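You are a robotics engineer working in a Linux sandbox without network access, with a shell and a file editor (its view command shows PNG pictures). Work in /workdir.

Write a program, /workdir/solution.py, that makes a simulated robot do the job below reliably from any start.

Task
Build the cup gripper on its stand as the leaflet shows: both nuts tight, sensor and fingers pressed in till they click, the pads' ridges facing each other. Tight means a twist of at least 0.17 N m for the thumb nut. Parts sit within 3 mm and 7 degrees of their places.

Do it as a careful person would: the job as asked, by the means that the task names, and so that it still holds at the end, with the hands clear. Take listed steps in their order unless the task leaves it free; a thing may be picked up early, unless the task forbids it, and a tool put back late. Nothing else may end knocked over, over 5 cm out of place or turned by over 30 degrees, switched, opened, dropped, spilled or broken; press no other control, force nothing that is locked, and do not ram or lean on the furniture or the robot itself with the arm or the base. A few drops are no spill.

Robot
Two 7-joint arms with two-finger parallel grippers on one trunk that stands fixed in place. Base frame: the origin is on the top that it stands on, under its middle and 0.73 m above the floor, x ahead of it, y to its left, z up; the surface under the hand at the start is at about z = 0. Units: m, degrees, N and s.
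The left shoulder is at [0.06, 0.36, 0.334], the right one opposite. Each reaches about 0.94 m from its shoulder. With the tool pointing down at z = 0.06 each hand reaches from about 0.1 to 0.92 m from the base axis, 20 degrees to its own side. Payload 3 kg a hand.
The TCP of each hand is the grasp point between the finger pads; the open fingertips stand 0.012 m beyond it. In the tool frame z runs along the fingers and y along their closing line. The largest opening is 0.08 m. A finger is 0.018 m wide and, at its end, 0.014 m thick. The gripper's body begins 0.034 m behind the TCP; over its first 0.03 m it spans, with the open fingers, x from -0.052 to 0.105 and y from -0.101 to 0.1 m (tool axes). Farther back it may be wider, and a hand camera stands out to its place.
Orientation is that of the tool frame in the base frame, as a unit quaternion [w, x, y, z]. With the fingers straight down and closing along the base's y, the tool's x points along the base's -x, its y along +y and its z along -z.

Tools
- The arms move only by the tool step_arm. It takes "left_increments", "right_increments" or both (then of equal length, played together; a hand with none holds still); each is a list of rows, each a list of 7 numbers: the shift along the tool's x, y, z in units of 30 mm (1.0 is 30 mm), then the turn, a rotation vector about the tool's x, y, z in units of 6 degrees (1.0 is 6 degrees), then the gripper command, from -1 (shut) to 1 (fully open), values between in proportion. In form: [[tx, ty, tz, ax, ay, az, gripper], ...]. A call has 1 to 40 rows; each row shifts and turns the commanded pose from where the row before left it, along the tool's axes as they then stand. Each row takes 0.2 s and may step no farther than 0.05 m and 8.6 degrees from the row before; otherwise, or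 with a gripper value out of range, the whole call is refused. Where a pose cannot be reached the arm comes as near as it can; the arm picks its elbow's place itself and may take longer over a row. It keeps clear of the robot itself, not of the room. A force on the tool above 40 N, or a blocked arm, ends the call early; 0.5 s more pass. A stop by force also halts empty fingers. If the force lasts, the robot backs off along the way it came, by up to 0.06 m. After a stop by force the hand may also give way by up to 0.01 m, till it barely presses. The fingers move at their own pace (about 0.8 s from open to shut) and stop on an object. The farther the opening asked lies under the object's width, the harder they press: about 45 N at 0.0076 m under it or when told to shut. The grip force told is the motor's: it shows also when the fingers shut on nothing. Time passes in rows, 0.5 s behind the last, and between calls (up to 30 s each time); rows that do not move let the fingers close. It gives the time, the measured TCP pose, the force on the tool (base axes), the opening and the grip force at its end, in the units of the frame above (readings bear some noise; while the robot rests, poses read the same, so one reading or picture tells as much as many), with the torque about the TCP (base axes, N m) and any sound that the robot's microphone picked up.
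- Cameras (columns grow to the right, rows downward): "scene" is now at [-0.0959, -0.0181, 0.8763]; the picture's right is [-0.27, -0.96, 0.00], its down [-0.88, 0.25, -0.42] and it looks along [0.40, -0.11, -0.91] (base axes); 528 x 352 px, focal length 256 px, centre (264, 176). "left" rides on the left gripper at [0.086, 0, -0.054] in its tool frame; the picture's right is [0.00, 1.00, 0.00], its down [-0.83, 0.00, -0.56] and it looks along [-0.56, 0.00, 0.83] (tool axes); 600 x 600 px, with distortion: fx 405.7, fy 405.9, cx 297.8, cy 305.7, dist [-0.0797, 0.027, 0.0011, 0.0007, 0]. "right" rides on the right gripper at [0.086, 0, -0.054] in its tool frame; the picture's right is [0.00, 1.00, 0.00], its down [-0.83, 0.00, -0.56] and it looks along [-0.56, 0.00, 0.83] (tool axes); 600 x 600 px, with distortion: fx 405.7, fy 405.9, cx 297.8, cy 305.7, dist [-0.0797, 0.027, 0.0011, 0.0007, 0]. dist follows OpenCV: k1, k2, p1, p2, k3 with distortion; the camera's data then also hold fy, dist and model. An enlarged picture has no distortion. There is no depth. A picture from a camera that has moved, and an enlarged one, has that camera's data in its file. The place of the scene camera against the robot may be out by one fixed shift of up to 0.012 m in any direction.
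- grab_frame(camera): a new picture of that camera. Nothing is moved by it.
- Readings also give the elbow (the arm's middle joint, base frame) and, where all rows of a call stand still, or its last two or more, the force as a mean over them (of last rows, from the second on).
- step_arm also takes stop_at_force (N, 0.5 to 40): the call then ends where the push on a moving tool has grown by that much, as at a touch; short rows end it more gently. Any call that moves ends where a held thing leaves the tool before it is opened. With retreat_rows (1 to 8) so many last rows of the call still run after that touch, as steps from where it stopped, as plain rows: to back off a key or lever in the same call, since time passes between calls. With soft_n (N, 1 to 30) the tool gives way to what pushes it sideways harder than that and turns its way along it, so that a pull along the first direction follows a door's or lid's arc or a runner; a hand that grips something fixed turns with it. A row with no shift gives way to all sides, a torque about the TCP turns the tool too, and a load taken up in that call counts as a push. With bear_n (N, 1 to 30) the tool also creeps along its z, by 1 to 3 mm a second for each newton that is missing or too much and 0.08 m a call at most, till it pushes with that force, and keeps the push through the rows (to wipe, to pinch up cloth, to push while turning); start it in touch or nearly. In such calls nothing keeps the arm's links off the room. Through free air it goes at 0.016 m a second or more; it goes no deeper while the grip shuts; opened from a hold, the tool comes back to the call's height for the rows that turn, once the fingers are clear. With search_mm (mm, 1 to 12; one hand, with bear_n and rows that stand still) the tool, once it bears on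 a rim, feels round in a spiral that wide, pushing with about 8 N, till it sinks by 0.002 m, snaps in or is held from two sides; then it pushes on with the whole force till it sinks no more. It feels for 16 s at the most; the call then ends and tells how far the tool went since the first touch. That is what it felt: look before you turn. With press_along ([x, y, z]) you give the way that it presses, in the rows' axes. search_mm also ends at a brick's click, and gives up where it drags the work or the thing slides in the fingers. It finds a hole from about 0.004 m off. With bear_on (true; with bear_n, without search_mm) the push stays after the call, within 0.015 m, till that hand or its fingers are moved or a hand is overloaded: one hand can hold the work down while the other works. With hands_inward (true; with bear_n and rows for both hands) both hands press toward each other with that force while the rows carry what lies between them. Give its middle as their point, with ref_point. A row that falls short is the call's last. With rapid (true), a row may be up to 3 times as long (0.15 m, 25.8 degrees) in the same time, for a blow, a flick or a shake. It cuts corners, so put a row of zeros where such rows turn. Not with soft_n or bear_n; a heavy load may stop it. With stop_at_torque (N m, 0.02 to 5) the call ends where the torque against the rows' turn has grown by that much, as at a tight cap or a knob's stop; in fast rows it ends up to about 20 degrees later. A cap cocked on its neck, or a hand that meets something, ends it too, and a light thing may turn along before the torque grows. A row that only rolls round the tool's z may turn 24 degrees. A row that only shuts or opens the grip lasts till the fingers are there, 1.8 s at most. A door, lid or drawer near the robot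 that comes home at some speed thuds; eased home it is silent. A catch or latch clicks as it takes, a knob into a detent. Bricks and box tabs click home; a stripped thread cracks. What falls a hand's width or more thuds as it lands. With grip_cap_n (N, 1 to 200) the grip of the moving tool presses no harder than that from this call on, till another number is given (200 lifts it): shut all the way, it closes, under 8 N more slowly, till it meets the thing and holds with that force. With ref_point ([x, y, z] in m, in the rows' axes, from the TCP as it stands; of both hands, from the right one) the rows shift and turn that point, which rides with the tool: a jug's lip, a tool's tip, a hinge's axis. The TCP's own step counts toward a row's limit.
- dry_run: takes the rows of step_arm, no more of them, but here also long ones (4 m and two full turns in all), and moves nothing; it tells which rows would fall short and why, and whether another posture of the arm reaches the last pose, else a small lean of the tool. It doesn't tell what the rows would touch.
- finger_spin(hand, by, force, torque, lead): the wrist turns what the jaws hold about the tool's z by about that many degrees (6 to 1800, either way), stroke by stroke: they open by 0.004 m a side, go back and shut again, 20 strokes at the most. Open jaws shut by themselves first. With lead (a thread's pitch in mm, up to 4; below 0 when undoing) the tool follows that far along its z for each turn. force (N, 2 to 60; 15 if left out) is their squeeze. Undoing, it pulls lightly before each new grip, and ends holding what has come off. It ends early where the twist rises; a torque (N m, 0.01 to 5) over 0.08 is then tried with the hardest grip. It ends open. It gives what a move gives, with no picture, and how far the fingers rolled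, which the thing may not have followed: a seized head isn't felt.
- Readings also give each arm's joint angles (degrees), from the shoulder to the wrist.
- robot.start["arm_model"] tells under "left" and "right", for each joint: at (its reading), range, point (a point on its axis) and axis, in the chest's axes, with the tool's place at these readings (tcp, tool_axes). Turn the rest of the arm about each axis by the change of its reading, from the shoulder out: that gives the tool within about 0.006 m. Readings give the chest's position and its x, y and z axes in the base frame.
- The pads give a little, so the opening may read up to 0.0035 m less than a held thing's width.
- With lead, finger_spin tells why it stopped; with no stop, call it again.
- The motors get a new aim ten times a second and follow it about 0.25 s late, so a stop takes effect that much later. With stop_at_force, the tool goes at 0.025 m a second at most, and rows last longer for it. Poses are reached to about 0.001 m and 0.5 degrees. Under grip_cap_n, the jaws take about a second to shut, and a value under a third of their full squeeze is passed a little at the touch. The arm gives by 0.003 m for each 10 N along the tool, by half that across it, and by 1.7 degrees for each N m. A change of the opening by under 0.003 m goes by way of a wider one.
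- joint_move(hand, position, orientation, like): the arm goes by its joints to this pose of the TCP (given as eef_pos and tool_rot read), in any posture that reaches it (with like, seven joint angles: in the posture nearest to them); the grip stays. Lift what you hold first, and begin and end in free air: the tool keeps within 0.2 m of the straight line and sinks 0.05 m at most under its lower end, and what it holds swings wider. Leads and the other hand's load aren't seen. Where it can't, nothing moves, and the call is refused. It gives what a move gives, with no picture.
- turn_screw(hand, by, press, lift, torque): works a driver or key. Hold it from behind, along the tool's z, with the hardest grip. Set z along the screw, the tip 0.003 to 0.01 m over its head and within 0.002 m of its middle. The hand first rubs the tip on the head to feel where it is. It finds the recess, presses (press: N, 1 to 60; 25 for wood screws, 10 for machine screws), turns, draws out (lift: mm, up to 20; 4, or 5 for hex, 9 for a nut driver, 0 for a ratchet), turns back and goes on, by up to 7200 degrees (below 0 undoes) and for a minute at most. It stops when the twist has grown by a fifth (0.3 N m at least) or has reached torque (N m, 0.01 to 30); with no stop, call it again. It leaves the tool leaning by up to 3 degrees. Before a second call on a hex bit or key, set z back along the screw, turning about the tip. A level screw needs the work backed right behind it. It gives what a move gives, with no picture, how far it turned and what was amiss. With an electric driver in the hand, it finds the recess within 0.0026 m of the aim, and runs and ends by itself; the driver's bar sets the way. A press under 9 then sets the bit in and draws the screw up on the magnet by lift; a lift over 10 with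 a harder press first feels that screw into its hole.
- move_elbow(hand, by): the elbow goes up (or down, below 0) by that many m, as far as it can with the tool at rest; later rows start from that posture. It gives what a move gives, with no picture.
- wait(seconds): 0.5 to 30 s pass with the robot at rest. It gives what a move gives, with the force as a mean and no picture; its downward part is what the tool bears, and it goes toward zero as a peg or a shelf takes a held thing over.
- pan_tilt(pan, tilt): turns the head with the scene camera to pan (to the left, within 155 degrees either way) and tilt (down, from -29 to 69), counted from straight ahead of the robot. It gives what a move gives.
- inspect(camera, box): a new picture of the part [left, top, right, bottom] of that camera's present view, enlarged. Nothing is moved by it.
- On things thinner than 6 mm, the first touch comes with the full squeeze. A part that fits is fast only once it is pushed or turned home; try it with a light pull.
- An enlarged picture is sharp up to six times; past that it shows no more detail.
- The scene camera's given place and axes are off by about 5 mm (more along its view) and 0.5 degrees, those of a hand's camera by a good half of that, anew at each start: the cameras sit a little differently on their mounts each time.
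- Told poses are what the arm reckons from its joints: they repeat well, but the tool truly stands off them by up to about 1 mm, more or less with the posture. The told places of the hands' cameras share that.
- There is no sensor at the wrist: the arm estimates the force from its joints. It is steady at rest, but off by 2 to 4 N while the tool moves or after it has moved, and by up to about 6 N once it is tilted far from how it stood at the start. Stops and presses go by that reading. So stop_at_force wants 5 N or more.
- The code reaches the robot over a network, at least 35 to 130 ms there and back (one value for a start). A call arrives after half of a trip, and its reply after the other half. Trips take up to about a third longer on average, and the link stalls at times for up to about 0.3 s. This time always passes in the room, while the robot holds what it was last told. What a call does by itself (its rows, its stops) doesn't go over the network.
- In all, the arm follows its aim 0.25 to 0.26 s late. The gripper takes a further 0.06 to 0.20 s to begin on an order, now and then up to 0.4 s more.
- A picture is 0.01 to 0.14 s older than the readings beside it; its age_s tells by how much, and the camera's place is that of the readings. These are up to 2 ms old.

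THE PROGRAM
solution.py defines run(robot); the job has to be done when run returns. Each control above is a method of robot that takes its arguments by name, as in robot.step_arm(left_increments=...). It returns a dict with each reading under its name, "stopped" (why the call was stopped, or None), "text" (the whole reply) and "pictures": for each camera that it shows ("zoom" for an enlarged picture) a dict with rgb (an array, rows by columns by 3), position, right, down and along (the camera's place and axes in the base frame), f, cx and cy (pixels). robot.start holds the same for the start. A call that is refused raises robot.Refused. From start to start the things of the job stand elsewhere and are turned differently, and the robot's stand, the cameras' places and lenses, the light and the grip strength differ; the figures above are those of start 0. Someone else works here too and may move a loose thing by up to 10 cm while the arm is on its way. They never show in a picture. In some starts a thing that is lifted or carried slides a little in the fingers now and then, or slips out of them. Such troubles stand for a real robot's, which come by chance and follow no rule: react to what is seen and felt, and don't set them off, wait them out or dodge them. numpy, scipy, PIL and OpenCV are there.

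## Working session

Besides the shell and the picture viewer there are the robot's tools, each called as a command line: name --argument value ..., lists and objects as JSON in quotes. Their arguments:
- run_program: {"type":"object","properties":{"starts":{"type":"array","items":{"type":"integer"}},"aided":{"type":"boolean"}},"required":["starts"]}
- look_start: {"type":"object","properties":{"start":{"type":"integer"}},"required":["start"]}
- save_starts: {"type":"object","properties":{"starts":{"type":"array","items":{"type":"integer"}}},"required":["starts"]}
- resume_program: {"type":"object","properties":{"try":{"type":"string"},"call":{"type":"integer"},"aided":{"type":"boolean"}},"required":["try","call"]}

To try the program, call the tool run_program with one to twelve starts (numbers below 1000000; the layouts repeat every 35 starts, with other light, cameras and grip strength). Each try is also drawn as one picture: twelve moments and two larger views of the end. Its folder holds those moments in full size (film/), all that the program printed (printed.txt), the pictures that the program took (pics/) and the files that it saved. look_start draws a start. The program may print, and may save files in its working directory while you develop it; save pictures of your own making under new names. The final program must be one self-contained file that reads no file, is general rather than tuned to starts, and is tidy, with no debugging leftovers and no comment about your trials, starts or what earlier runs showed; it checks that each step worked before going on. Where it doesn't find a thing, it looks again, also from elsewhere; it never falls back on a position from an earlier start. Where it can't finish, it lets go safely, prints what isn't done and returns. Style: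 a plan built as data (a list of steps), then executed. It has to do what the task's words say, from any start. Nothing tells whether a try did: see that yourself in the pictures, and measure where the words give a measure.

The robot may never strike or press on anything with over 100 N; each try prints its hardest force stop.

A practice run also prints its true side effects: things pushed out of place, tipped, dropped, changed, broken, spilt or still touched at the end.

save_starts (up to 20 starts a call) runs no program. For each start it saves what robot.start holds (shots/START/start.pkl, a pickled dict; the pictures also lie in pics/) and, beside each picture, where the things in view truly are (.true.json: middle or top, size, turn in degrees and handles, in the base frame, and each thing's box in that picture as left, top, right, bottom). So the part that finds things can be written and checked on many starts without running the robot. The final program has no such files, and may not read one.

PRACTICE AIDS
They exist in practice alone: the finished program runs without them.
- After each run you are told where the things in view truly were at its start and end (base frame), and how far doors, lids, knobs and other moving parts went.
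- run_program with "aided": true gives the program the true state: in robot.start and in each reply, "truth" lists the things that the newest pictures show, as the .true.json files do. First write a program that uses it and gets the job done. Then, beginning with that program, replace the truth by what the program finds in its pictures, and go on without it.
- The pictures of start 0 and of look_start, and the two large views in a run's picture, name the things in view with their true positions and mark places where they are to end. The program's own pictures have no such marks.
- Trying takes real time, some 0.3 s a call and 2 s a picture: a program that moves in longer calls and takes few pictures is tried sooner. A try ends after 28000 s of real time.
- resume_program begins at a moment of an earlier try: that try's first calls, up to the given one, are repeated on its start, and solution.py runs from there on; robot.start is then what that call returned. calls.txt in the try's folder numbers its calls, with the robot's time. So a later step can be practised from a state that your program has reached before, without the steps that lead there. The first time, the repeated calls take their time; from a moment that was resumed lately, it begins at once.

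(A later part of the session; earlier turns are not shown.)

```bash
cd /workdir && cat src/30_vision.py src/35_detect.py
```

```text
# ------------------------------------------------------------------ vision

def sample(image, pixels):
    """The image at sub-pixel places; zero outside of it."""
    flat = pixels.reshape(-1, 2).astype(np.float32)
    padded = np.zeros((-(-len(flat) // 1024) * 1024 or 1024, 2), np.float32)
    padded[:len(flat)] = flat
    values = cv2.remap(image, padded.reshape(-1, 1024, 2), None, cv2.INTER_LINEAR)
    return values.reshape(len(padded), -1)[:len(flat)].reshape(pixels.shape[:-1] + image.shape[2:])


class View:
    """An enlarged picture (free of distortion) and the frame of the camera that took it."""

    def __init__(self, picture, pose):
        self.rgb, self.pose = picture["rgb"], pose
        self.f, self.centre = picture["f"], np.array([picture["cx"], picture["cy"]]) - 0.5
        self.size = np.array(self.rgb.shape[1::-1])
        self.cache = {}

    @property
    def eye(self):
        return self.pose[:3, 3]

    def project(self, points):
        local = (points - self.eye) @ self.pose[:3, :3]
        return self.centre + self.f * local[..., :2] / np.maximum(local[..., 2:], 1.0)

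    def on_level(self, pixels, z):
        rays = np.c_[(pixels - self.centre) / self.f, np.ones(len(pixels))] @ self.pose[:3, :3].T
        return self.eye + rays * ((z - self.eye[2]) / np.minimum(rays[:, 2], -0.05))[:, None]

    def inside(self, pixels, margin=3):
        return np.all((pixels >= margin) & (pixels < self.size - 1 - margin), axis=-1)

    def scale(self, point):
        """Pixels to the millimetre at that point."""
        return self.f / max((point - self.eye) @ self.pose[:3, 2], 1.0)

    def tones(self, blur):
        """Logarithmic brightness, redness and blueness."""
        if ("tones", blur) not in self.cache:
            red, green, blue = cv2.split(np.log(cv2.GaussianBlur(self.rgb.astype(np.float32), (0, 0), blur) + 10))
            self.cache["tones", blur] = cv2.merge([(red + green + blue) / 3, red - green, blue - green])
        return self.cache["tones", blur]

    def tensor(self, blur):
        """Products of the colour gradient, scaled so that a step of one gives about one."""
        if ("tensor", blur) not in self.cache:
            tones = self.tones(blur) * np.float32([1, 2, 1.5]) * (2.5 * np.hypot(blur, 0.9) / 8)
            gx, gy = cv2.Sobel(tones, -1, 1, 0), cv2.Sobel(tones, -1, 0, 1)
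            self.cache["tensor", blur] = cv2.merge([np.sum(g, axis=2) for g in (gx * gx, gx * gy, gy * gy)])
        return self.cache["tensor", blur]

    def edge_map(self, blur):
        """Saturated edge strength, with the doubled angle of the edge's normal."""
        if ("edges", blur) not in self.cache:
            xx, xy, yy = cv2.split(self.tensor(blur))
            self.cache["edges", blur] = cv2.merge([xx - yy, 2 * xy]) / (xx + yy + EDGE_CONTRAST ** 2)[..., None]
        return self.cache["edges", blur]

    def outline(self, shape, pose, screens=()):
        """The shape's edges that show here: their points (shape's frame), pixels and normals."""
        points, tangents = shape.edges(apply(inv(pose), self.eye))
        world = apply(pose, points)
        pixels = self.project(world)
        way = unit(self.project(apply(pose, points + 0.1 * tangents)) - pixels)
        keep = self.inside(pixels) & ~hidden(world, self.eye, screens)
        return points[keep], pixels[keep], np.c_[way[:, 1], -way[:, 0]][keep]

    def support(self, pixels, normals, blur):
        """How well edges at these pixels are borne out, from -1 to 1."""
        doubled = np.stack([normals[:, 0] ** 2 - normals[:, 1] ** 2, 2 * normals[:, 0] * normals[:, 1]], axis=-1)
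        return np.sum(sample(self.edge_map(blur), pixels) * doubled, axis=-1)

    def nearest_edges(self, pixels, normals, reach):
        """For each pixel the way along its normal to the best edge within reach, and that edge's weight."""
        steps = np.arange(-np.ceil(reach) - 1, np.ceil(reach) + 1.1, 0.5)
        xx, xy, yy = np.moveaxis(sample(self.tensor(1.2), pixels[:, None] + normals[:, None] * steps[:, None]), 2, 0)
        nx, ny = normals[:, :1], normals[:, 1:]
        across = np.maximum(xx * nx * nx + 2 * xy * nx * ny + yy * ny * ny, 0)
        strength = np.sqrt(across)
        before, here, after = strength[:, :-2], strength[:, 1:-1], strength[:, 2:]
        weight = (across / (xx + yy + EDGE_CONTRAST ** 2))[:, 1:-1] ** 2 * ((here >= before) & (here > after))
        merit = weight * np.sqrt(here) * np.exp(-(steps[1:-1] / reach) ** 2)
        best = np.arange(len(pixels)), merit.argmax(axis=1)
        bend = np.minimum(before[best] - 2 * here[best] + after[best], -1e-9)
        return steps[1:-1][best[1]] + np.clip(0.25 * (before[best] - after[best]) / bend, -0.5, 0.5), weight[best]


def edge_score(view, shape, pose, screens=(), tolerance=0.4):
    """The share of the shape's edges that the picture shows within the tolerance."""
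    _, pixels, normals = view.outline(shape, pose, screens)
    if len(pixels) < 20:
        return 0.0
    reach = max(1.0, tolerance * view.scale(apply(pose, shape.middle)))
    way, weight = view.nearest_edges(pixels, normals, reach)
    return float(np.mean(np.sqrt(weight) * (abs(way) <= reach)))


def search(view, shape, poses, ways, reach, step, screens=(), keep=4):
    """Shifts each pose over a grid along two directions; gives the best (score, pose) pairs."""
    ticks = np.arange(-reach, reach + step / 2, step)
    shifts = np.stack(np.meshgrid(ticks, ticks), axis=-1).reshape(-1, 2) @ np.asarray(ways, float)
    blur = max(1.0, round(0.6 * step * view.scale(apply(poses[0], shape.middle)) * 2) / 2)
    found = []
    for pose in poses:
        points, _, normals = view.outline(shape, pose, screens)
        if len(points) >= 20:
            some = slice(None, None, 1 + len(points) // 220)
            pixels = view.project(apply(pose, points[some]) + shifts[:, None])
            scores = view.support(pixels, normals[some], blur).mean(axis=1)
            found.append((float(scores.max()), frame(shifts[scores.argmax()]) @ pose))
    return sorted(found, key=lambda pair: -pair[0])[:keep]


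def edge_equations(view, shape, pose, screens, reach):
    """Weighted linear equations for small twists of the shape and of the camera."""
    points, pixels, normals = view.outline(shape, pose, screens)
    if len(points) < 10:
        return np.zeros((0, 6)), np.zeros((0, 6)), np.zeros(0)
    reach = max(1.5, reach * view.scale(apply(pose, shape.middle)))
    way, weight = view.nearest_edges(pixels, normals, reach)
    weight = np.sqrt(weight / (1 + (2.5 * way / reach) ** 2)) * 2 / reach
    local = apply(inv(view.pose) @ pose, points)
    slope = np.c_[normals, -np.sum(normals * local[:, :2], axis=1) / local[:, 2]] * view.f / local[:, 2:]
    own = slope @ view.pose[:3, :3].T @ pose[:3, :3]
    of_shape = np.c_[own, np.radians(np.cross(points, own))]
    of_camera = -np.c_[slope, np.radians(np.cross(local, slope))]
    return of_shape * weight[:, None], of_camera * weight[:, None], way * weight


def fit(views, shape, pose, spread, reaches=(1.5, 1.0, 0.7, 0.5, 0.35, 0.35)):
    """Moves the pose till its edges meet those in the (view, screens) pairs.

    `spread` tells how far each of the six freedoms of the shape's frame may be off."""
    start, stiffness = pose, 1 / np.maximum(spread, 1e-4)
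    for reach in reaches:
        parts = [edge_equations(view, shape, pose, screens, reach) for view, screens in views]
        rows = np.vstack([0.3 * part[0] for part in parts] + [np.diag(stiffness)])
        values = np.concatenate([0.3 * part[2] for part in parts] + [stiffness * offset(pose, start)])
        pose = pose @ twist(np.linalg.lstsq(rows, values, rcond=None)[0])
    return pose
# ---------------------------------------------------------- finding things

TABLE = np.array([(-10.0, -610.0), (780.0, 610.0)])
MAT_REDNESS = -0.26
FLAT = np.eye(3)[:2]
BALL = at_height(np.vstack([circle(radius) for radius in (1.2, 0.9, 0.6, 0.3, 0.05)]), 0)


@dataclass(frozen=True)
class Looks:
    """Redness and blueness, brightness against the mat, and the turn after which a thing looks the same.

    `gain` makes up for edges that are too fine to show well."""
    chroma: tuple
    brightness: tuple = (-9, 9)
    period: float = 180
    gain: float = 1.0


GREY = (0, 0)
LOOKS = dict(
    stand=Looks(GREY), rail=Looks(GREY, (-9, 0)), holder=Looks((0.23, -0.34)), notebook=Looks(GREY, (-9, 0)),
    disc=Looks((-0.55, 0.5)), ring=Looks((-0.86, -0.5)), motor=Looks((0.85, 0)),
    cover=Looks(GREY, (-0.35, 9)), slide=Looks(GREY, (-0.45, 9), 360), finger=Looks(GREY, (-9, -0.1)),
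    pad=Looks((0.68, -0.75), period=360), stop=Looks((0.18, -1.35)), nut=Looks((0.22, -0.9), period=0),
    pinion=Looks(GREY, (0.2, 9), 22.5, 1.5), sensor=Looks(GREY, (-0.6, 9), 0),
)


@dataclass(eq=False)
class Thing:
    kind: str
    pose: np.ndarray
    score: float = 0.0

    @property
    def shape(self):
        return SHAPES[self.kind]

    @property
    def solid(self):
        return self.shape, self.pose

    @property
    def middle(self):
        return apply(self.pose, self.shape.middle)

    @property
    def corners(self):
        return apply(self.pose, self.shape.corners)

    @property
    def cloud(self):
        return apply(self.pose, self.shape.cloud)

    def seen_from(self, carrier):
        """The thing in the base frame, where its own pose is told in the frame of what carries it."""
        return Thing(self.kind, carrier @ self.pose, self.score)


def colours(view):
    """The view's tones, with the brightness told against the mat and the colour cast taken out."""
    if "colours" not in view.cache:
        tones = view.tones(1.0)
        mat = tones[(tones[..., 1] < -0.12) & (tones[..., 1] > -0.45) & (abs(tones[..., 2]) < 0.15)]
        usual = np.median(mat, axis=0) if len(mat) > tones.size / 30 else (4.7, MAT_REDNESS, 0)
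        view.cache["colours"] = tones - np.float32(usual) + np.float32((0, MAT_REDNESS, 0))
    return view.cache["colours"]


def likeness(view, looks):
    """For each pixel, from 0 to 1, how well it suits these looks. Glare may wash a colour out."""
    if looks not in view.cache:
        brightness, chroma = colours(view)[..., 0], colours(view)[..., 1:]
        own = np.float32(looks.chroma)
        strength = np.clip(chroma @ own / (own @ own + 1e-6), 0.5, 1.15)
        miss = norm(chroma - strength[..., None] * own, axis=2) / (0.13 + 0.06 * norm(own))
        lit = np.minimum(brightness - looks.brightness[0], looks.brightness[1] - brightness)
        view.cache[looks] = np.float32(np.clip(lit / 0.2 + 0.5, 0, 1) / (1 + miss ** 6))
    return view.cache[looks]


def footprint(shape, pose, cell):
    """A filter that answers 1 to the shape's outline seen from above with nothing like it around."""
    half = int(shape.radius / cell) + 5
    inner = np.zeros((2 * half + 1,) * 2, np.uint8)
    for solid in shape.solids:
        cells = (apply(pose, solid.corners)[:, 1::-1] / cell + half) * 16
        cv2.fillConvexPoly(inner, cv2.convexHull(np.int32(cells)), 1, shift=4)
    near, far = (cv2.dilate(inner, cv2.getStructuringElement(cv2.MORPH_ELLIPSE, (size, size))) for size in (3, 9 if cell < 3 else 7))
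    core = cv2.erode(inner, np.ones((2, 2), np.uint8))
    return np.float32(core / core.sum() - 0.9 * (far - near) / (far - near).sum())


def turns(shape, period):
    """Yaws that lie close enough together for a coarse search."""
    return np.linspace(0, period, max(1, round(period * shape.radius / 450)), endpoint=False)


def blobs(view, kind, rest, period, count):
    """Poses at which the picture has the thing's colour in about its outline."""
    shape, frame_of_view = SHAPES[kind], rectangle(0, view.size[0], 0, view.size[1])
    cell = np.clip(shape.radius / 12, 2, 5)
    centred = frame(-apply(rest, shape.middle) * (1, 1, 0)) @ rest
    height = np.median(apply(rest, shape.cloud)[:, 2]) * 1.3
    reach = view.on_level(frame_of_view, height)[:, :2]
    low, high = np.maximum(reach.min(axis=0), TABLE[0]), np.minimum(reach.max(axis=0), TABLE[1])
    if np.any(high < low + 10 * cell):
        return []
    xs, ys = (np.arange(low[i], high[i], cell) for i in (0, 1))
    pixels = view.project(np.stack(np.broadcast_arrays(xs[:, None], ys, height), axis=-1))
    plan = sample(likeness(view, LOOKS[kind]), pixels)
    if plan.sum() < 10:
        return []
    yaws = turns(shape, period)
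    answers = np.array([cv2.filter2D(plan, -1, footprint(shape, level(yaw=yaw) @ centred, cell), borderType=0)
                        for yaw in yaws])
    best, found = answers.max(axis=0), []
    while len(found) < count and best.max() > 0.42:
        i, j = np.unravel_index(best.argmax(), best.shape)
        found.append(level(xs[i], ys[j], 0, yaws[answers[:, i, j].argmax()]) @ centred)
        cv2.circle(best, (int(j), int(i)), int(0.5 * shape.radius / cell) + 3, 0, -1)
    return found


def turned(pose, shape, yaw):
    """The pose, turned about the upright through the shape's middle."""
    pivot = frame(apply(pose, shape.middle))
    return pivot @ level(yaw=yaw) @ inv(pivot) @ pose


def likely_yaws(shape, period):
    """Turns to try from a coarse guess: all round for a small thing, a few degrees for a long one."""
    fine = 80 / shape.radius
    if shape.radius < 50:
        return np.linspace(0, period, max(4, round(period / fine / 3)), endpoint=False) if period else [0]
    return np.add.outer(np.arange(0, period, 180), np.arange(-5, 6) * fine).ravel()


def pin_down(view, kind, pose, period, screens, reach, yaws=None):
    """The thing where its edges fit best near that pose, with a score from 0 to 1."""
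    shape = SHAPES[kind]
    nearby = apply(pose, shape.middle) + (shape.radius + reach) * BALL
    screens = [screen for screen in screens if hidden(nearby, view.eye, [screen]).any()]
    yaws = likely_yaws(shape, period) if yaws is None else yaws
    best = Thing(kind, pose)
    for _, guess in search(view, shape, [turned(pose, shape, yaw) for yaw in yaws], FLAT, reach, 1.4, screens, 1 + (period > 180)):
        guess = fit([(view, screens)], shape, guess, (5, 5, 0.5, 0, 0, 9 if period else 0), (2, 1.4, 1, 0.7, 0.5))
        score = rating(view, kind, guess, screens)
        if score > best.score:
            best = Thing(kind, guess, score)
    return best


def silhouette(view, shape, pose):
    mask = np.zeros(view.rgb.shape[:2], np.uint8)
    for solid in shape.solids:
        pixels = np.clip(view.project(apply(pose, solid.corners)), -5000, 5000)
        cv2.fillConvexPoly(mask, cv2.convexHull(np.int32(16 * pixels)), 1, shift=4)
    return mask


def showing(view, shape, pose, screens):
    """The share of the shape that lies in the picture with nothing before it."""
    points = apply(pose, shape.cloud[::1 + len(shape.cloud) // 300])
    return np.mean(view.inside(view.project(points)) & ~hidden(points, view.eye, screens))


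def rating(view, kind, pose, screens):
    """How well both the edges and the colour bear out a thing at this pose; 0 where too little of it shows."""
    shape, like = SHAPES[kind], likeness(view, LOOKS[kind])
    shown = showing(view, shape, pose, screens)
    if shown < 0.5:
        return 0.0
    away = cv2.distanceTransform(1 - silhouette(view, shape, pose), cv2.DIST_L2, 3) / view.scale(apply(pose, shape.middle))
    within, around = like[away == 0].mean(), like[(away > 2) & (away < 7)].mean()
    on_mat = np.mean(colours(view)[(away > 2) & (away < 30), 1] < MAT_REDNESS / 2)
    return (edge_score(view, shape, pose, screens, 0.5) * min(1.0, within / 0.6) * (1 - around) * min(1.0, on_mat / 0.3)
            * (0.5 + 0.5 * shown) * LOOKS[kind].gain)


def is_gone(view, thing, screens):
    """Whether the picture shows the thing's place without the thing's colour on it."""
    if showing(view, *thing.solid, screens) < 0.8:
        return False
    return likeness(view, LOOKS[thing.kind])[silhouette(view, *thing.solid) > 0].mean() < 0.25


def detect(view, kind, screens, rest=np.eye(4), count=4):
    """Where the view may show things of this kind."""
    period = LOOKS[kind].period
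    guesses = [pose for pose in blobs(view, kind, rest, period, count + 4)
               if not hidden(apply(pose, [SHAPES[kind].middle]), view.eye, screens)[0]]
    return [pin_down(view, kind, pose, period, screens, 7 + SHAPES[kind].radius / 15) for pose in guesses[:count]]


def weight(thing):
    """A large thing is less likely to be seen by chance than a small one with the same score."""
    return thing.score * (1 + thing.shape.radius / 100)


def without_rivals(view, things):
    """Of things of one colour that claim the same pixels, only the best."""
    kept = {}
    for thing in sorted(things, key=weight, reverse=True):
        mask = silhouette(view, *thing.solid)
        if not any(np.sum(mask & taken) > 0.35 * min(mask.sum(), taken.sum()) for other, taken in kept.items()
                   if norm(np.subtract(LOOKS[other.kind].chroma, LOOKS[thing.kind].chroma)) < 0.5):
            kept[thing] = mask
    return list(kept)


def detect_leaflet(view, screens):
    """The leaflet stands like a tent at the far side of the table, and faces the robot."""
    shape, ridge_level = SHAPES["leaflet"], frame(axes=np.roll(np.eye(3), 1, axis=0))
    poses = [level(660, y, 0, yaw) @ ridge_level for y in (-240, 0, 240) for yaw in range(-106, -73, 4)]
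    found = []
    for _, pose in search(view, shape, poses, FLAT, 132, 6, screens):
        pose = fit([(view, screens)], shape, pose, (20, 2, 20, 0, 9, 0), (14, 10, 7, 5, 4, 3))
        found.append(Thing("leaflet", pose, edge_score(view, shape, pose, screens, 4)))
    return max(found, key=lambda thing: thing.score, default=Thing("leaflet", np.eye(4)))
```

```bash
cd /workdir && cat src/40_arm.py src/50_room.py src/55_table.py
```

```text
# -------------------------------------------------------------------- arms

POINTING_DOWN = np.diag([-1.0, 1.0, -1.0, 1.0])
FULL_OPENING = 80.0
FINGERTIP = 12.0
PAD = 18.0
RELEASE = 5.0
ROW_UNITS = (30, 30, 30, 6, 6, 6)
MOST_ROWS = 40
JOINT_MARGINS = (6, 6, 6, 3, 6, 6, 8)


def hand_pose(x, y, z, yaw, tilt=0.0):
    """The tool pointing down. Its camera looks along `yaw`, and more steeply with `tilt`."""
    return level(x, y, z, yaw) @ POINTING_DOWN @ twist((0, 0, 0, 0, tilt, 0))


@functools.lru_cache
def jaws(opening):
    """The fingers and the palm, in the tool's frame."""
    return Body([box(half_x, half_y, top, tip, y=side * (opening / 2 + half_y)) for side in (-1, 1)
                 for half_x, half_y, top, tip in ((9, 7.25, -6, FINGERTIP), (11, 10.5, -34, -6))]
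                + [box(21, 103, -100, -34)])


@functools.lru_cache
def whole_hand(opening):
    """The jaws with the box behind them, the camera and the wrist."""
    return Body(jaws(opening).solids + [box(17, 21, -80, -33, x=-37), box(44, 24, -100, -40, x=65),
                                        Prism(circle(75, corners=12), -300, -100)])


def backed(tool, distance):
    """The tool's pose, drawn back along its fingers."""
    return tool @ level(z=-distance)


def line(start, goal, stride=40.0):
    """Poses along a straight line, without the start."""
    step = offset(start, goal)
    count = int(np.ceil(max(norm(step[:3]) / stride, norm(step[3:]) / 7.5, 1e-6)))
    return [start @ twist(step * (i + 1) / count) for i in range(count)]


def camera_frame(picture):
    axes = np.c_[picture["right"], picture["down"], picture["along"]]
    return frame(1000 * np.asarray(picture["position"]), Rotation.from_matrix(axes).as_matrix())


class Chain:
    """The joints of one arm."""

    def __init__(self, model, chest):
        self.rest, self.range = np.array(model["at"]), np.array(model["range"])
        self.points = 1000 * (np.array(model["point"]) + chest)
        self.axes = unit(np.array(model["axis"]))
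        self.tool = frame(1000 * (np.array(model["tcp"]) + chest), np.array(model["tool_axes"]).T)
        self.base = self.points[0, :2]

    def forward(self, joints):
        """The tool's frame, and a point and the direction of each joint's axis."""
        turn, shift, points, axes = np.eye(3), np.zeros(3), [], []
        for point, axis, angle in zip(self.points, self.axes, joints - self.rest):
            points.append(turn @ point + shift)
            axes.append(turn @ axis)
            turn = turn @ rotation(axis * angle)
            shift = points[-1] - turn @ point
        return frame(shift, turn) @ self.tool, np.array(points), np.array(axes)

    def links(self, joints):
        """Roomy (body, pose) pairs round the upper arm, the forearm and the hand."""
        tool, points, _ = self.forward(joints)
        pairs = []
        for a, b, radius in ((points[1], points[3], 115), (points[3], points[5], 100), (points[5], points[6], 75)):
            axes = Rotation.align_vectors([b - a], [(0, 0, 1)])[0].as_matrix()
            pairs.append((Body([Prism(circle(radius, corners=8), -80, norm(b - a) + 80)]), frame(a, axes)))
        return pairs + [(whole_hand(FULL_OPENING), tool)]

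    def bearing(self, pose):
        x, y = pose[:2, 3] - self.base
        return np.degrees(np.arctan2(y, x))

    def solve(self, pose, near=None, swings=(0,)):
        """Joint angles for the pose: near the given ones, or else with the elbow as upright as can be. Or None."""
        if near is not None:
            return self.converge(pose, near, 0)
        sense = np.sign(self.axes[0, 2])
        bearing = self.bearing(pose)
        roll = -sense * wrap(np.degrees(np.arctan2(-pose[0, 1], pose[1, 1])) - bearing)
        for swing in swings:
            seed = [sense * bearing - 70 * swing, -40 if swing else 10, 50 * swing, 165 if swing else 135,
                    80 * swing, 60 if swing else 35, roll - 90 * swing]
            seed[6] = self.range[6].mean() + wrap(seed[6] - self.range[6].mean())
            joints = self.converge(pose, np.array(seed, float), 0 if swing else 6)
            if joints is not None:
                return joints
        return None

    def converge(self, pose, joints, upright_turns):
        low, high = (self.range + np.outer(JOINT_MARGINS, (1, -1))).T
        joints = np.clip(joints, low, high)
        for turn in range(30):
            tool, points, axes = self.forward(joints)
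            error = np.r_[(pose[:3, 3] - tool[:3, 3]) / 300, cv2.Rodrigues(pose[:3, :3] @ tool[:3, :3].T)[0][:, 0]]
            if turn >= upright_turns and norm(error) < 1e-3:
                return joints
            jacobian = np.r_[np.cross(axes, tool[:3, 3] - points).T / 300, axes.T]
            wish = np.eye(7)[2] * -0.5 * np.radians(joints[2]) * (turn < upright_turns)
            for _ in range(2):
                inverse = jacobian.T @ inv(jacobian @ jacobian.T + 1e-3 * np.eye(6))
                step = np.degrees(inverse @ error + wish - inverse @ jacobian @ wish)
                stuck = ((joints <= low) & (step < 0)) | ((joints >= high) & (step > 0))
                if not stuck.any():
                    break
                jacobian = jacobian * ~stuck
            joints = np.clip(joints + step * min(1.0, 20 / max(abs(step).max(), 1e-6)), low, high)
        return None


class Arm:
    """One arm with its gripper and camera. `aim` is the pose that it was last told to take.

    Each arm is a little off in its own way, so each keeps the pose at which it has found the `stand`."""

    def __init__(self, robot, name):
        self.robot, self.name = robot, name
        self.chain = Chain(robot.start["arm_model"][name], np.array(robot.start["chest position"]))
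        self.side = 1 if name == "left" else -1
        self.lens = robot.start["pictures"][name]
        self.read(robot.start)
        self.aim, self.opening, self.load, self.still = self.pose, FULL_OPENING, None, True
        self.stand = None
        self.mount = inv(self.pose) @ camera_frame(self.lens)
        self.parking = level(*self.chain.base, 0, 60 * self.side) @ hand_pose(420, 0, 380, 0)

    def read(self, reply):
        w, x, y, z = reply[self.name + "_tool_rot"]
        self.pose = frame(1000 * np.array(reply[self.name + "_eef_pos"]), Rotation.from_quat([x, y, z, w]).as_matrix())
        self.width = 1000 * reply[self.name + "_width"]
        self.joints = np.array(reply[self.name + "_joint angles"])
        self.force, self.torque = np.array(reply[self.name + "_contact_force"]), np.array(reply[self.name + "_ft_torque"])
        self.text = reply["text"]
        self.reply = reply  # dev
        return reply

    def call(self, control, **arguments):
        self.still = control == "wait"
        return self.read(getattr(self.robot, control)(**arguments))

    def rows(self, poses):
        grip = float(np.clip(2 * self.opening / FULL_OPENING - 1, -1, 1))
        steps = [offset(a, b) / ROW_UNITS for a, b in zip([self.aim] + poses, poses)]
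        return {self.name + "_increments": [[*step.tolist(), grip] for step in steps]}

    def play(self, poses, **options):
        """Steps through the poses, one row each. Tells whether it got to the last one.

        Rows only add up, so `aim` is drawn toward where the hand arrives in free air, lest it drift."""
        for first in range(0, len(poses), MOST_ROWS):
            some = poses[first:first + MOST_ROWS]
            stopped = self.call("step_arm", **self.rows(some), **options)["stopped"]
            error = offset(some[-1], self.pose)
            if stopped or norm(error[:3]) > 12 or norm(error[3:]) > 5:
                trace("   stop", self.name, (stopped or self.text[:200])[:110], error)  # dev
                self.aim = self.pose
                return False
            moved, self.aim = norm(some[-1][:3, 3] - self.aim[:3, 3]), some[-1]
            trace("   # err", self.name, round(moved), self.pose[:3, 3] - self.aim[:3, 3], self.force)  # dev
            if moved > 5 and norm(self.force) < 4.5:
                self.aim = frame(0.4 * (self.pose[:3, 3] - self.aim[:3, 3])) @ self.aim
        return True

    def bear_down(self, force, **options):
        """Presses straight down with that force, and eases off."""
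        self.call("step_arm", **self.rows([self.aim] * 8), bear_n=force, press_along=(-self.aim[2, :3]).tolist(), **options)
        trace("   bore", force, self.pose[:3, 3] - self.aim[:3, 3], self.force, self.text.split("time:")[0][:300])  # dev
        self.aim = self.pose

    def move(self, *goals, stride=40.0, **options):
        poses = [self.aim]
        for goal in goals:
            poses += line(poses[-1], goal, stride)
        return self.play(poses[1:], **options)

    def follow(self, path):
        """Moves along closely spaced poses in rows of full length."""
        kept = [self.aim]
        for pose, after in zip(path, path[1:]):
            if len(line(kept[-1], after)) > 1:
                kept.append(pose)
        return self.move(*kept[1:], path[-1])

    def can_follow(self, path):
        """Whether the robot finds that it can take the path without touching itself."""
        some = [path[int(i)] for i in np.linspace(0, len(path) - 1, min(len(path), MOST_ROWS))]
        try:
            text = self.robot.dry_run(**self.rows(some))["text"]
        except self.robot.Refused as e:
            trace("   refused", e)  # dev
            return False
        if "every row is in reach" not in text: trace("   dry", text[:400])  # dev
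        return "every row is in reach" in text

    def settle(self, goal):
        """Goes to a pose nearby, and takes out some of the miss if friction leaves a large one."""
        if not self.move(goal, stride=10, stop_at_force=12):
            return False
        trace("   miss", self.pose[:3, 3] - goal[:3, 3])  # dev
        return gap(self.pose, goal) < 0.6 or self.move(goal)

    def roll(self, centre, angle):
        """Moves the hand's axis onto that of `centre`, and rolls it to that angle from it."""
        now = yaw_of(inv(centre) @ self.aim)
        angles = np.linspace(now, angle, 1 + int(np.ceil(abs(angle - now) / 23)))
        return self.play([centre @ level(yaw=each) for each in angles])

    def set_opening(self, opening, **options):
        self.opening = float(np.clip(opening, 0, FULL_OPENING))
        return self.play([self.aim], **options)

    def jump(self, pose):
        """Goes through free air by the joints. Tells whether it got there."""
        joints = self.chain.solve(pose)
        if joints is None:
            return False
        x, y, z, w = Rotation.from_matrix(pose[:3, :3]).as_quat().tolist()
        try:
            self.call("joint_move", hand=self.name, position=(pose[:3, 3] / 1000).tolist(),
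                      orientation=[w, x, y, z], like=joints.tolist())
        except self.robot.Refused:
            return False
        arrived = norm(offset(pose, self.pose)) < 4
        self.aim = pose if arrived else self.pose
        return arrived

    def picture(self, corners):
        """An enlarged picture of that part of the hand camera's view, taken at rest."""
        if not self.still:
            self.call("wait", seconds=0.5)
        reply = self.robot.inspect(camera=self.name, box=[int(round(corner)) for corner in corners])
        return View(reply["pictures"]["zoom"], self.pose @ self.mount)

    def look(self, points, margin=6.0):
        """An enlarged picture that holds the points."""
        local = apply(inv(self.pose @ self.mount), points)
        flat = local[:, :2] / np.maximum(local[:, 2:], 20)
        squared = np.minimum(np.sum(flat ** 2, axis=1, keepdims=True), 1.5)
        bent = flat * (1 + self.lens["dist"][0] * squared + self.lens["dist"][1] * squared ** 2)
        pixels = self.lens["f"] * bent + (self.lens["cx"], self.lens["cy"])
        size = self.lens["rgb"].shape[0]
        low, high = np.clip(pixels.min(axis=0), 0, size), np.clip(pixels.max(axis=0), 0, size)
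        half = np.clip((high - low).max() / 2 + margin * self.lens["f"] / max(local[:, 2].mean(), 20), 50, size / 2)
        middle = np.clip((low + high) / 2, half, size - half)
        return self.picture(np.r_[middle - half, middle + half])

    def screens(self):
        """What of the hand and its load may hide things from its camera."""
        return [(jaws(round(self.width)), self.pose)] + ([self.load.seen_from(self.pose).solid] if self.load else [])
# ------------------------------------------------------------ keeping clear

PLENTY = 12.0
MARGINS = dict(leaflet=5.0, notebook=3.0)
LOOSE_MARGIN = 1.5
ROBOT_MARGIN = 6.0


class Obstacles:
    """Points to keep clear of, each with the margin that it wants."""

    def __init__(self, arm, loose, fixed):
        clouds = [(thing.cloud, MARGINS.get(thing.kind, LOOSE_MARGIN)) for thing in loose]
        clouds += [(thing.cloud, 0.0) for thing in fixed] + [(TRUNK[arm.name].cloud, ROBOT_MARGIN)]
        self.points = np.vstack([points for points, _ in clouds])
        self.margins = np.concatenate([np.full(len(points), margin) for points, margin in clouds])
        self.tree = cKDTree(self.points)

    def room(self, *solids):
        """How far the (body, pose) pairs stay beyond all margins, up to PLENTY."""
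        least = PLENTY
        for body, pose in solids:
            near = self.tree.query_ball_point(apply(pose, body.middle), body.radius + 2 * PLENTY, return_sorted=False)
            points, margins = apply(inv(pose), self.points[near]), self.margins[near]
            close = np.all((points > body.low - 2 * PLENTY) & (points < body.high + 2 * PLENTY), axis=1)
            if close.any():
                least = min(least, (body.distance(points[close]) - margins[close]).min())
        return least

    def hand_room(self, tool, opening, load=None):
        """The room round the hand and the thing in it; below zero too where the hand would touch the table."""
        hand = whole_hand(round(opening))
        if apply(tool, hand.corners)[:, 2].min() < 1.5:
            return -1.0
        return self.room((hand, tool), *([load.seen_from(tool).solid] if load else []))

    def clear_of_forearm(self, points):
        """Whether the arm keeps clear from its elbow to its wrist, given the points of its joints."""
        return self.tree.query(np.linspace(points[3], points[5], 8))[0].min() > 62
# --------------------------------------------------------------- the table

LIKELY = 0.22
SOCKETS = [level(x, 0, 12) for x in (-62, 62)]


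def overlap(a, b):
    """Whether two things would stand in each other."""
    if norm(a.middle - b.middle) > a.shape.radius + b.shape.radius or {a.kind, b.kind} == {"finger", "holder"}:
        return False
    small, large = sorted((a, b), key=lambda thing: thing.shape.radius)
    points = small.cloud[::5]
    shadow = np.any([Prism(solid.outline, -999, 999).distance(apply(inv(large.pose), points)) < 1
                     for solid in large.shape.solids], axis=0)
    return shadow.mean() > 0.25 and points[:, 2].min() < large.corners[:, 2].max() - 2


@dataclass(eq=False)
class Built(Thing):
    """A part on the stand: where it was seen and where it belongs, both in the stand's frame."""
    seat: np.ndarray = field(default_factory=level)


class Table:
    """What is known of the things on the table."""

    def __init__(self):
        self.loose, self.leaflet, self.stand = [], None, None
        self.built = [Built("stand", level())]

    @property
    def assembly(self):
        return [thing.seen_from(self.stand) for thing in self.built]

    def of_kind(self, kind):
        return sorted((thing for thing in self.loose if thing.kind == kind), key=lambda thing: -thing.score)

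    def obstacles(self, arm, but=None, more=()):
        return Obstacles(arm, [thing for thing in self.loose if thing is not but] + [self.leaflet],
                         self.assembly + list(more))

    def screens(self, arm):
        """What is sure to be there and may hide things from the arm's camera."""
        return arm.screens() + [thing.solid for thing in self.assembly + [self.leaflet]] + [(TRUNK[arm.name], np.eye(4))]

    def take_in(self, view, screens, kinds):
        """Brings the things of these kinds up to date from a picture."""
        found = [thing for kind in kinds - {"finger"} for thing in detect(view, kind, screens)]
        found = without_rivals(view, [thing for thing in found if thing.score > LIKELY])
        found += [pin_down(view, "finger", holder.pose @ socket, 180, screens, 2, (0,))
                  for holder in found if holder.kind == "holder" for socket in SOCKETS]
        known = [thing for thing in self.loose if not is_gone(view, thing, screens)]
        self.loose = []
        for thing in sorted(found + known, key=lambda thing: weight(thing) * (1.4 if thing in found else 1), reverse=True):
            if thing.score > LIKELY and not any(overlap(thing, other) for other in self.loose):
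                self.loose.append(thing)
```

```bash
cd /workdir && cat src/60_planning.py src/70_survey.py
```

```text
# ---------------------------------------------------------------- planning

STAND_OFF = 70.0
LIFT_OFF = dict(finger=22)
ALL_ROUND = tuple(range(0, 360, 15))
ACROSS = (90, 270)
TILTS = ((0, 12, 24, -12), (36, 45, -22))
SKEWS = ((0,), (-15, 15), (-30, 30))
TRAVEL_HEIGHTS = (90, 150, 220, 280, 340)
PLACES = np.array(list(itertools.product(range(200, 561, 30), range(-390, 391, 30))), float)
HUBS = np.array(list(itertools.product((300, 420), (-220, 0, 220), (260,))), float)


@dataclass(frozen=True)
class Grip:
    """The part's width between the jaws, the fingertips' height on it, and the hand's yaws and place along it."""
    width: float
    tips: float
    yaws: tuple = (0, 180)
    x: float = 0.0
    for_fitting: bool = True

    def tool(self, pose, yaw, tilt):
        """The hand on a part at that pose; None where the jaws would not close along a level line."""
        closing = pose[:3, :3] @ rotation((0, 0, yaw))[:, 1]
        if abs(closing[2]) > 0.1:
            return None
        cos, sin = np.cos(np.radians(tilt)), abs(np.sin(np.radians(tilt)))
        pad = apply(pose, (self.x, 0, self.tips + PAD / 2 / cos))
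        pad[2] = max(pad[2], PAD / 2 * (cos + sin) + 2)
        return backed(hand_pose(*pad, np.degrees(np.arctan2(-closing[0], closing[1])), tilt), FINGERTIP - PAD / 2)


GRIPS = dict(
    disc=[Grip(58, 3, ALL_ROUND)],
    ring=[Grip(58, 2.5, ALL_ROUND)],
    motor=[Grip(58, 20, ALL_ROUND)],
    rail=[Grip(52, 4)] + [Grip(52, 4, x=x, for_fitting=False) for x in (-25, 25, -50, 50)],
    pinion=[Grip(16, 5, ALL_ROUND)],
    slide=[Grip(38, 12.5), Grip(24, 12.5, ACROSS, for_fitting=False)],
    stop=[Grip(20, 12.5), Grip(12, 12.5, ACROSS, for_fitting=False)],
    cover=[Grip(52, 2), Grip(64, 2, ACROSS, for_fitting=False)],
    nut=[Grip(22, 5, ALL_ROUND)],
    sensor=[Grip(14, 14, ALL_ROUND), Grip(14, 21, ALL_ROUND)],
    finger=[Grip(22, 36), Grip(8, 36, ACROSS)],
    pad=[Grip(31, 12), Grip(24, 12, ACROSS, 3, for_fitting=False)],
)


@dataclass(eq=False)
class Grasp:
    """One way to take a part: with which arm, where the tool goes, and how far the jaws are open on the way.

    Jaws that come at a skew turn the part as they shut."""
    arm: Arm
    part: Thing
    grip: Grip
    tool: np.ndarray
    skew: float
    opening: float
    cost: float

    @property
    def load(self):
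        """The part in the tool's frame."""
        return Load(self.part.kind, inv(self.tool) @ self.part.pose, grip=self.grip)


@dataclass(eq=False)
class Load(Thing):
    """A part in the jaws, with its pose in the tool's frame. `bias` is what a fit of it is off by when it has not slid."""
    grip: Grip = None
    bias: np.ndarray = field(default_factory=level)


def strain(arm, obstacles, *poses):
    """How awkward a run of tool poses is for the arm with its elbow up; infinite where it is out of reach."""
    joints, worst = None, 0.0
    for pose in poses:
        joints = arm.chain.solve(pose, joints)
        if joints is None or abs(joints[2]) > 25 or not obstacles.clear_of_forearm(arm.chain.forward(joints)[1]):
            return np.inf
        spare = np.minimum(joints - arm.chain.range[:, 0], arm.chain.range[:, 1] - joints)
        worst = max(worst, np.sum(np.maximum(20 - spare, 0)) + max(50 - joints[3], 0) + abs(joints[2]) / 2)
    return worst


def way_out(tool, kind):
    """The poses by which a part is lifted off the table or out of its socket."""
    return [lifted(backed(tool, distance), LIFT_OFF.get(kind, 6)) for distance in (0, 12, 30, STAND_OFF)]


def grasps(part, obstacles, tilts, skews=(0,)):
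    """The ways to take the part. `obstacles` holds those of each arm."""
    for arm, grip, tilt, skew in itertools.product(obstacles, GRIPS[part.kind], tilts, skews):
        for yaw in grip.yaws if skew == 0 or grip.yaws is not ALL_ROUND else ():
            tool = grip.tool(part.pose, yaw + skew, tilt)
            cost = np.inf if tool is None else strain(arm, obstacles[arm], tool, backed(tool, STAND_OFF + 10))
            if cost == np.inf:
                continue
            width = (grip.width + PAD * abs(np.sin(np.radians(skew)))) / np.cos(np.radians(skew))
            for slack in (14, 8, 5):
                opening = min(width + slack, FULL_OPENING)
                room = min(obstacles[arm].hand_room(backed(tool, way), opening) for way in (0, 20, 45, STAND_OFF))
                if room > 1.5:
                    break
            cost += abs(tilt) + abs(skew) + abs(grip.x) / 3 + 2 * (14 - slack) + 40 / (1 + max(room, 0))
            grasp = Grasp(arm, part, grip, tool, skew, opening, cost)
            if room > 0 and opening > width + 4 and all(obstacles[arm].hand_room(pose, grip.width, grasp.load) > -1
                                                        for pose in way_out(tool, part.kind)[1:]):
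                yield grasp


@dataclass(eq=False)
class Fitting:
    """How a held part goes on the stand: its seat in the stand's frame, and how far above it the jaws let go."""
    seat: np.ndarray
    drop: float
    cost: float


def best_fitting(arm, load, step, seats, stand, obstacles):
    """The easiest way to bring a part, as it is held, to one of the seats; or None."""
    period = LOOKS[load.kind].period
    turns = (0, 180) if period == 180 else (0,)
    if period < 90:
        turns = np.array([0, 180]) - yaw_of(inv(load.pose) @ level(yaw=90)) + 90
    found = []
    for seat, turn in itertools.product(seats if load.grip.for_fitting else (), turns):
        tool = stand @ seat @ level(yaw=turn) @ inv(load.pose)
        lean = np.degrees(np.arccos(min(-tool[2, 2], 1)))
        if lean > step.lean:
            continue
        rolls = [level(yaw=roll) for roll in step.rolls]
        cost = strain(arm, obstacles, lifted(tool, step.entry + 40), tool, *(tool @ roll for roll in rolls))
        for drop in np.arange(0, step.drop + 0.1, 1.0) if cost < np.inf else ():
            if all(obstacles.hand_room(backed(lifted(tool, drop), way), load.grip.width + slack) > 0.4
                   for way, slack in ((0, -1), (0, RELEASE), (15, RELEASE), (45, RELEASE))):
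                found.append(Fitting(seat @ level(yaw=turn), drop, cost + lean + 2 * drop))
                break
    return min(found, key=lambda fitting: fitting.cost, default=None)


def resting(shape, pose):
    """The pose on the table, over the origin, that lies nearest to this one."""
    up = pose[2, :3]
    face = np.sign(up) * (abs(up) == abs(up).max())
    turn = Rotation.align_vectors([(0, 0, 1)], [pose[:3, :3] @ face])[0].as_matrix() @ pose[:3, :3]
    corners = shape.corners @ turn.T
    return frame((*-(turn @ shape.middle)[:2], -corners[:, 2].min()), turn)


def sweep(chain, first, last, start, goal):
    """Tool poses from start to goal along the path that the joints take from their first angles to their last."""
    shares = np.linspace(0, 1, 2 + int(abs(last - first).max() / 2.5))
    poses = [chain.forward(first + share * (last - first))[0] for share in shares]
    before, after = offset(poses[0], start), offset(poses[-1], goal)
    poses = [pose @ twist(before + share * (after - before)) for pose, share in zip(poses, shares)]
    return [lifted(pose, start[2, 3] + share * (goal[2, 3] - start[2, 3]) - pose[2, 3])
            for pose, share in zip(poses, shares)]


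def leg(chain, start, joints, goal, room):
    """Closely spaced poses that lead the tool to the goal, as low as `room` allows; or None."""
    def raised(pose, solve):
        ends = [pose] + [backed(pose, (pose[2, 3] - height) / min(pose[2, 2], -0.5))
                         for height in TRAVEL_HEIGHTS if height > pose[2, 3] + 10]
        return [(end, angles) for end in ends for angles in [solve(end)] if angles is not None]

    tight = [(end, min(room(end), 2) - 1) for end in (start, goal)]

    def clear(pose):
        return room(pose) >= min(PLENTY - 2, *(least + norm(pose[:3, 3] - end[:3, 3]) / 20 if gap(pose, end) > 5 else least
                                               for end, least in tight))

    pairs = itertools.product(raised(start, lambda pose: chain.solve(pose, joints)), raised(goal, chain.solve))
    for (up, first), (over, last) in sorted(pairs, key=lambda pair: pair[0][0][2, 3] + pair[1][0][2, 3]):
        path = line(start, up, 20) + sweep(chain, first, last, up, over) + line(over, goal, 20)
        if all(clear(pose) for pose in path[len(path) // 2::3] + path):
            return path
    return None


def routes(arm, goal, obstacles, opening):
    """Ways for the hand to the goal: the direct one, then those on which it turns at a place with more room."""
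    def room(pose):
        return obstacles.hand_room(pose, opening, arm.load)

    hubs = sorted(HUBS, key=lambda hub: norm(hub - arm.aim[:3, 3]) + norm(hub - goal[:3, 3]))
    for stations in [[goal]] + [[frame(hub, arm.aim[:3, :3]), frame(hub, goal[:3, :3]), goal] for hub in hubs]:
        path, joints = [arm.aim], arm.joints
        for station in stations:
            poses = leg(arm.chain, path[-1], joints, station, room) if station is goal or room(station) > 5 else None
            if poses is None:
                break
            path, joints = path + poses, arm.chain.solve(station)
        else:
            yield path[1:]
# ----------------------------------------------------- getting about, looking

WHOLE = (0, 0, 600, 600)
QUARTERS = [(x, y, x + 340, y + 340) for y in (0, 200) for x in (0, 260)]
HALVES = [(0, 90, 350, 440), (250, 90, 600, 440)]
LOOKOUTS = [((310, 110, 400, 0, 34), QUARTERS), ((400, 120, 380, 0, 12), HALVES),
            ((430, 420, 380, 0, 12), HALVES), ((350, 430, 400, 0, 34), QUARTERS)]
MORE_LOOKOUTS = [((300, 100, 300, -90, 20), QUARTERS), ((480, 180, 320, -70, 20), QUARTERS),
                 ((520, 380, 320, 0, 20), QUARTERS), ((360, 440, 300, 60, 20), QUARTERS)]
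CALIBRATION = [(-170, 0, 20), (-85, 15, -20), (0, 30, -50), (0, 0, -10), (85, 0, 10)]


class Setback(Exception):
    """Something did not go as planned."""


class Surveyor:
    """Moves the hands about, one at a time, and keeps the knowledge of the table up to date."""

    def __init__(self, robot):
        self.robot, self.table = robot, Table()
        self.arms = [Arm(robot, name) for name in ("left", "right")]
        self.active, self.wanted = None, set(GRIPS)

    def travel(self, arm, goal, opening=None):
        if self.active not in (None, arm):
            self.park()
        ways = routes(arm, goal, self.table.obstacles(arm), max(arm.width, opening or 0))
        path = next(filter(arm.can_follow, ways), None)
        if path is None:
            raise Setback(f"the {arm.name} hand has no way there")
        self.active, arm.opening = arm, opening or arm.opening
        if not arm.follow(path):
            raise Setback(f"the {arm.name} hand was stopped on its way")

    def park(self):
        if self.active:
            self.travel(self.active, self.active.parking)
            self.active = None

    def look_round(self, arm, corners=WHOLE):
        view, screens = arm.picture(corners), self.table.screens(arm)
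        self.table.take_in(view, screens, self.wanted | {"holder", "notebook"})
        show("round", view, self.table.loose + [self.table.leaflet], arm.screens())  # dev
        return view

    def sweep(self, arm, lookouts):
        """Looks over the arm's side of the table. Gives the pictures, each with what hid things in it."""
        views = []
        for (x, y, z, yaw, tilt), tiles in lookouts:
            with contextlib.suppress(Setback):
                self.travel(arm, hand_pose(x, y * arm.side, z, yaw * arm.side, tilt), FULL_OPENING)
                views += [(self.look_round(arm, tile), arm.screens()) for tile in tiles]
        return views

    def overlook(self):
        """Finds the leaflet, the stand and the notebook roughly, with the head's camera."""
        table = self.table
        screens = [(TRUNK["left"], np.eye(4))] + [link for arm in self.arms for link in arm.chain.links(arm.joints)]
        for pan in (0, -20, 20):
            self.robot.pan_tilt(pan=pan, tilt=65)
            self.robot.wait(seconds=0.5)
            picture = self.robot.grab_frame(camera="scene")["pictures"]["scene"]
            whole = View(picture, camera_frame(picture))
            table.leaflet, stands = detect_leaflet(whole, screens), []
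            for middle in np.array([(350, 0, 0), (560, 400, 0), (560, -400, 0)]):
                half = 250 * whole.scale(middle) * whole.size / whole.size[0]
                pixel = np.clip(whole.project(middle), half, whole.size - half)
                corners = [int(round(corner)) for corner in (*(pixel - half), *(pixel + half))]
                picture = self.robot.inspect(camera="scene", box=corners)["pictures"]["zoom"]
                view = View(picture, camera_frame(picture))
                stands += detect(view, "stand", screens + [table.leaflet.solid])
                table.take_in(view, screens + [table.leaflet.solid], {"notebook"})
            stands = [stand for stand in stands if stand.score > 0.3]
            if stands and table.leaflet.score > 0.35:
                table.stand = upright(max(stands, key=lambda stand: stand.score).pose)
                return
        raise Setback("the stand and the leaflet are not to be seen")

    def sight_stand(self, arm, reach):
        """The stand's pose as the hand's camera shows it, and the weights of its six freedoms."""
        shape, screens = SHAPES["stand"], arm.screens()
        view = arm.look(apply(self.table.stand, shape.corners), reach)
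        poses = [self.table.stand @ level(yaw=yaw) for yaw in np.arange(-4, 4.1, 1.0)]
        guesses = [fit([(view, screens)], shape, pose, (9, 9, 6, 1, 1, 3), (4, 3, 2, 1.5, 1, 0.7, 0.5, 0.35, 0.35))
                   for _, pose in search(view, shape, poses, FLAT, reach, 1.5, screens, 3)]
        pose = max(guesses, key=lambda guess: edge_score(view, shape, guess, screens), default=None)
        if pose is None or edge_score(view, shape, pose, screens) < 0.35:
            raise Setback("the stand does not show in the hand's camera")
        show("stand", view, [Thing("stand", pose)], screens)  # dev
        rows = 0.3 * edge_equations(view, shape, pose, screens, 0.35)[0]
        doubt = inv(rows.T @ rows) + np.diag([0.25, 0.25, 0.25, 0.07, 0.07, 0.07]) ** 2
        return pose, np.linalg.cholesky(inv(doubt)).T

    def calibrate(self, arm):
        """Finds where the camera sits on the hand, from pictures of the stand taken from all round."""
        table, sightings = self.table, []
        for turn, tilt, back in CALIBRATION:
            spot = level(*table.stand[:2, 3], 0, arm.chain.bearing(table.stand) + turn)
            with contextlib.suppress(Setback):
                self.travel(arm, spot @ hand_pose(-back, 0, 190, 0, tilt), FULL_OPENING)
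                pose, weights = self.sight_stand(arm, 16 if sightings else 36)
                camera, table.stand = arm.pose @ arm.mount, upright(pose)
                sightings.append((camera, inv(camera) @ pose, weights))
        if len(sightings) < 3:
            raise Setback(f"the {arm.name} camera could not be calibrated")

        def misses(values):
            stand, change = table.stand @ twist(values[6:]), twist(values[:6])
            return np.concatenate([weights @ offset(stand, camera @ change @ seen) for camera, seen, weights in sightings]
                                  + [values / (4, 4, 4, 0.4, 0.4, 0.4, 20, 20, 0.6, 0.05, 0.05, 9)])

        values = least_squares(misses, np.zeros(12), loss="soft_l1", f_scale=2).x
        trace("cal", arm.name, len(sightings), values, round(np.sum(misses(values) ** 2), 1))  # dev
        arm.mount, table.stand = arm.mount @ twist(values[:6]), upright(table.stand @ twist(values[6:]))
        arm.stand = table.stand

    def survey(self):
        """Clears the head's view, calibrates both hand cameras, and finds what is on the table."""
        table = self.table
        for arm in self.arms:
            arm.move(lifted(arm.aim, max(0, arm.parking[2, 3] - arm.aim[2, 3])))
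        for arm in self.arms * 2:
            if gap(arm.pose, arm.parking) > 20:
                arm.jump(arm.parking)
        if any(gap(arm.pose, arm.parking) > 20 for arm in self.arms):
            raise Setback("the arms could not be moved aside")
        self.overlook()
        views, from_head = [], table.stand
        for arm in self.arms:
            self.calibrate(arm)
            if not views:
                shift = frame(table.stand[:3, 3] - from_head[:3, 3])
                table.leaflet, table.loose = table.leaflet.seen_from(shift), [t.seen_from(shift) for t in table.loose]
            views += self.sweep(arm, LOOKOUTS)
        before = table.leaflet.pose  # dev
        table.leaflet.pose = fit(views, *table.leaflet.solid, (10, 1, 10, 0, 2, 0), (12, 8, 5, 3, 2, 2))
        trace("leaflet", table.leaflet.pose[:2, 3], offset(before, table.leaflet.pose))  # dev
        trace("found", listing(table.loose))  # dev
```

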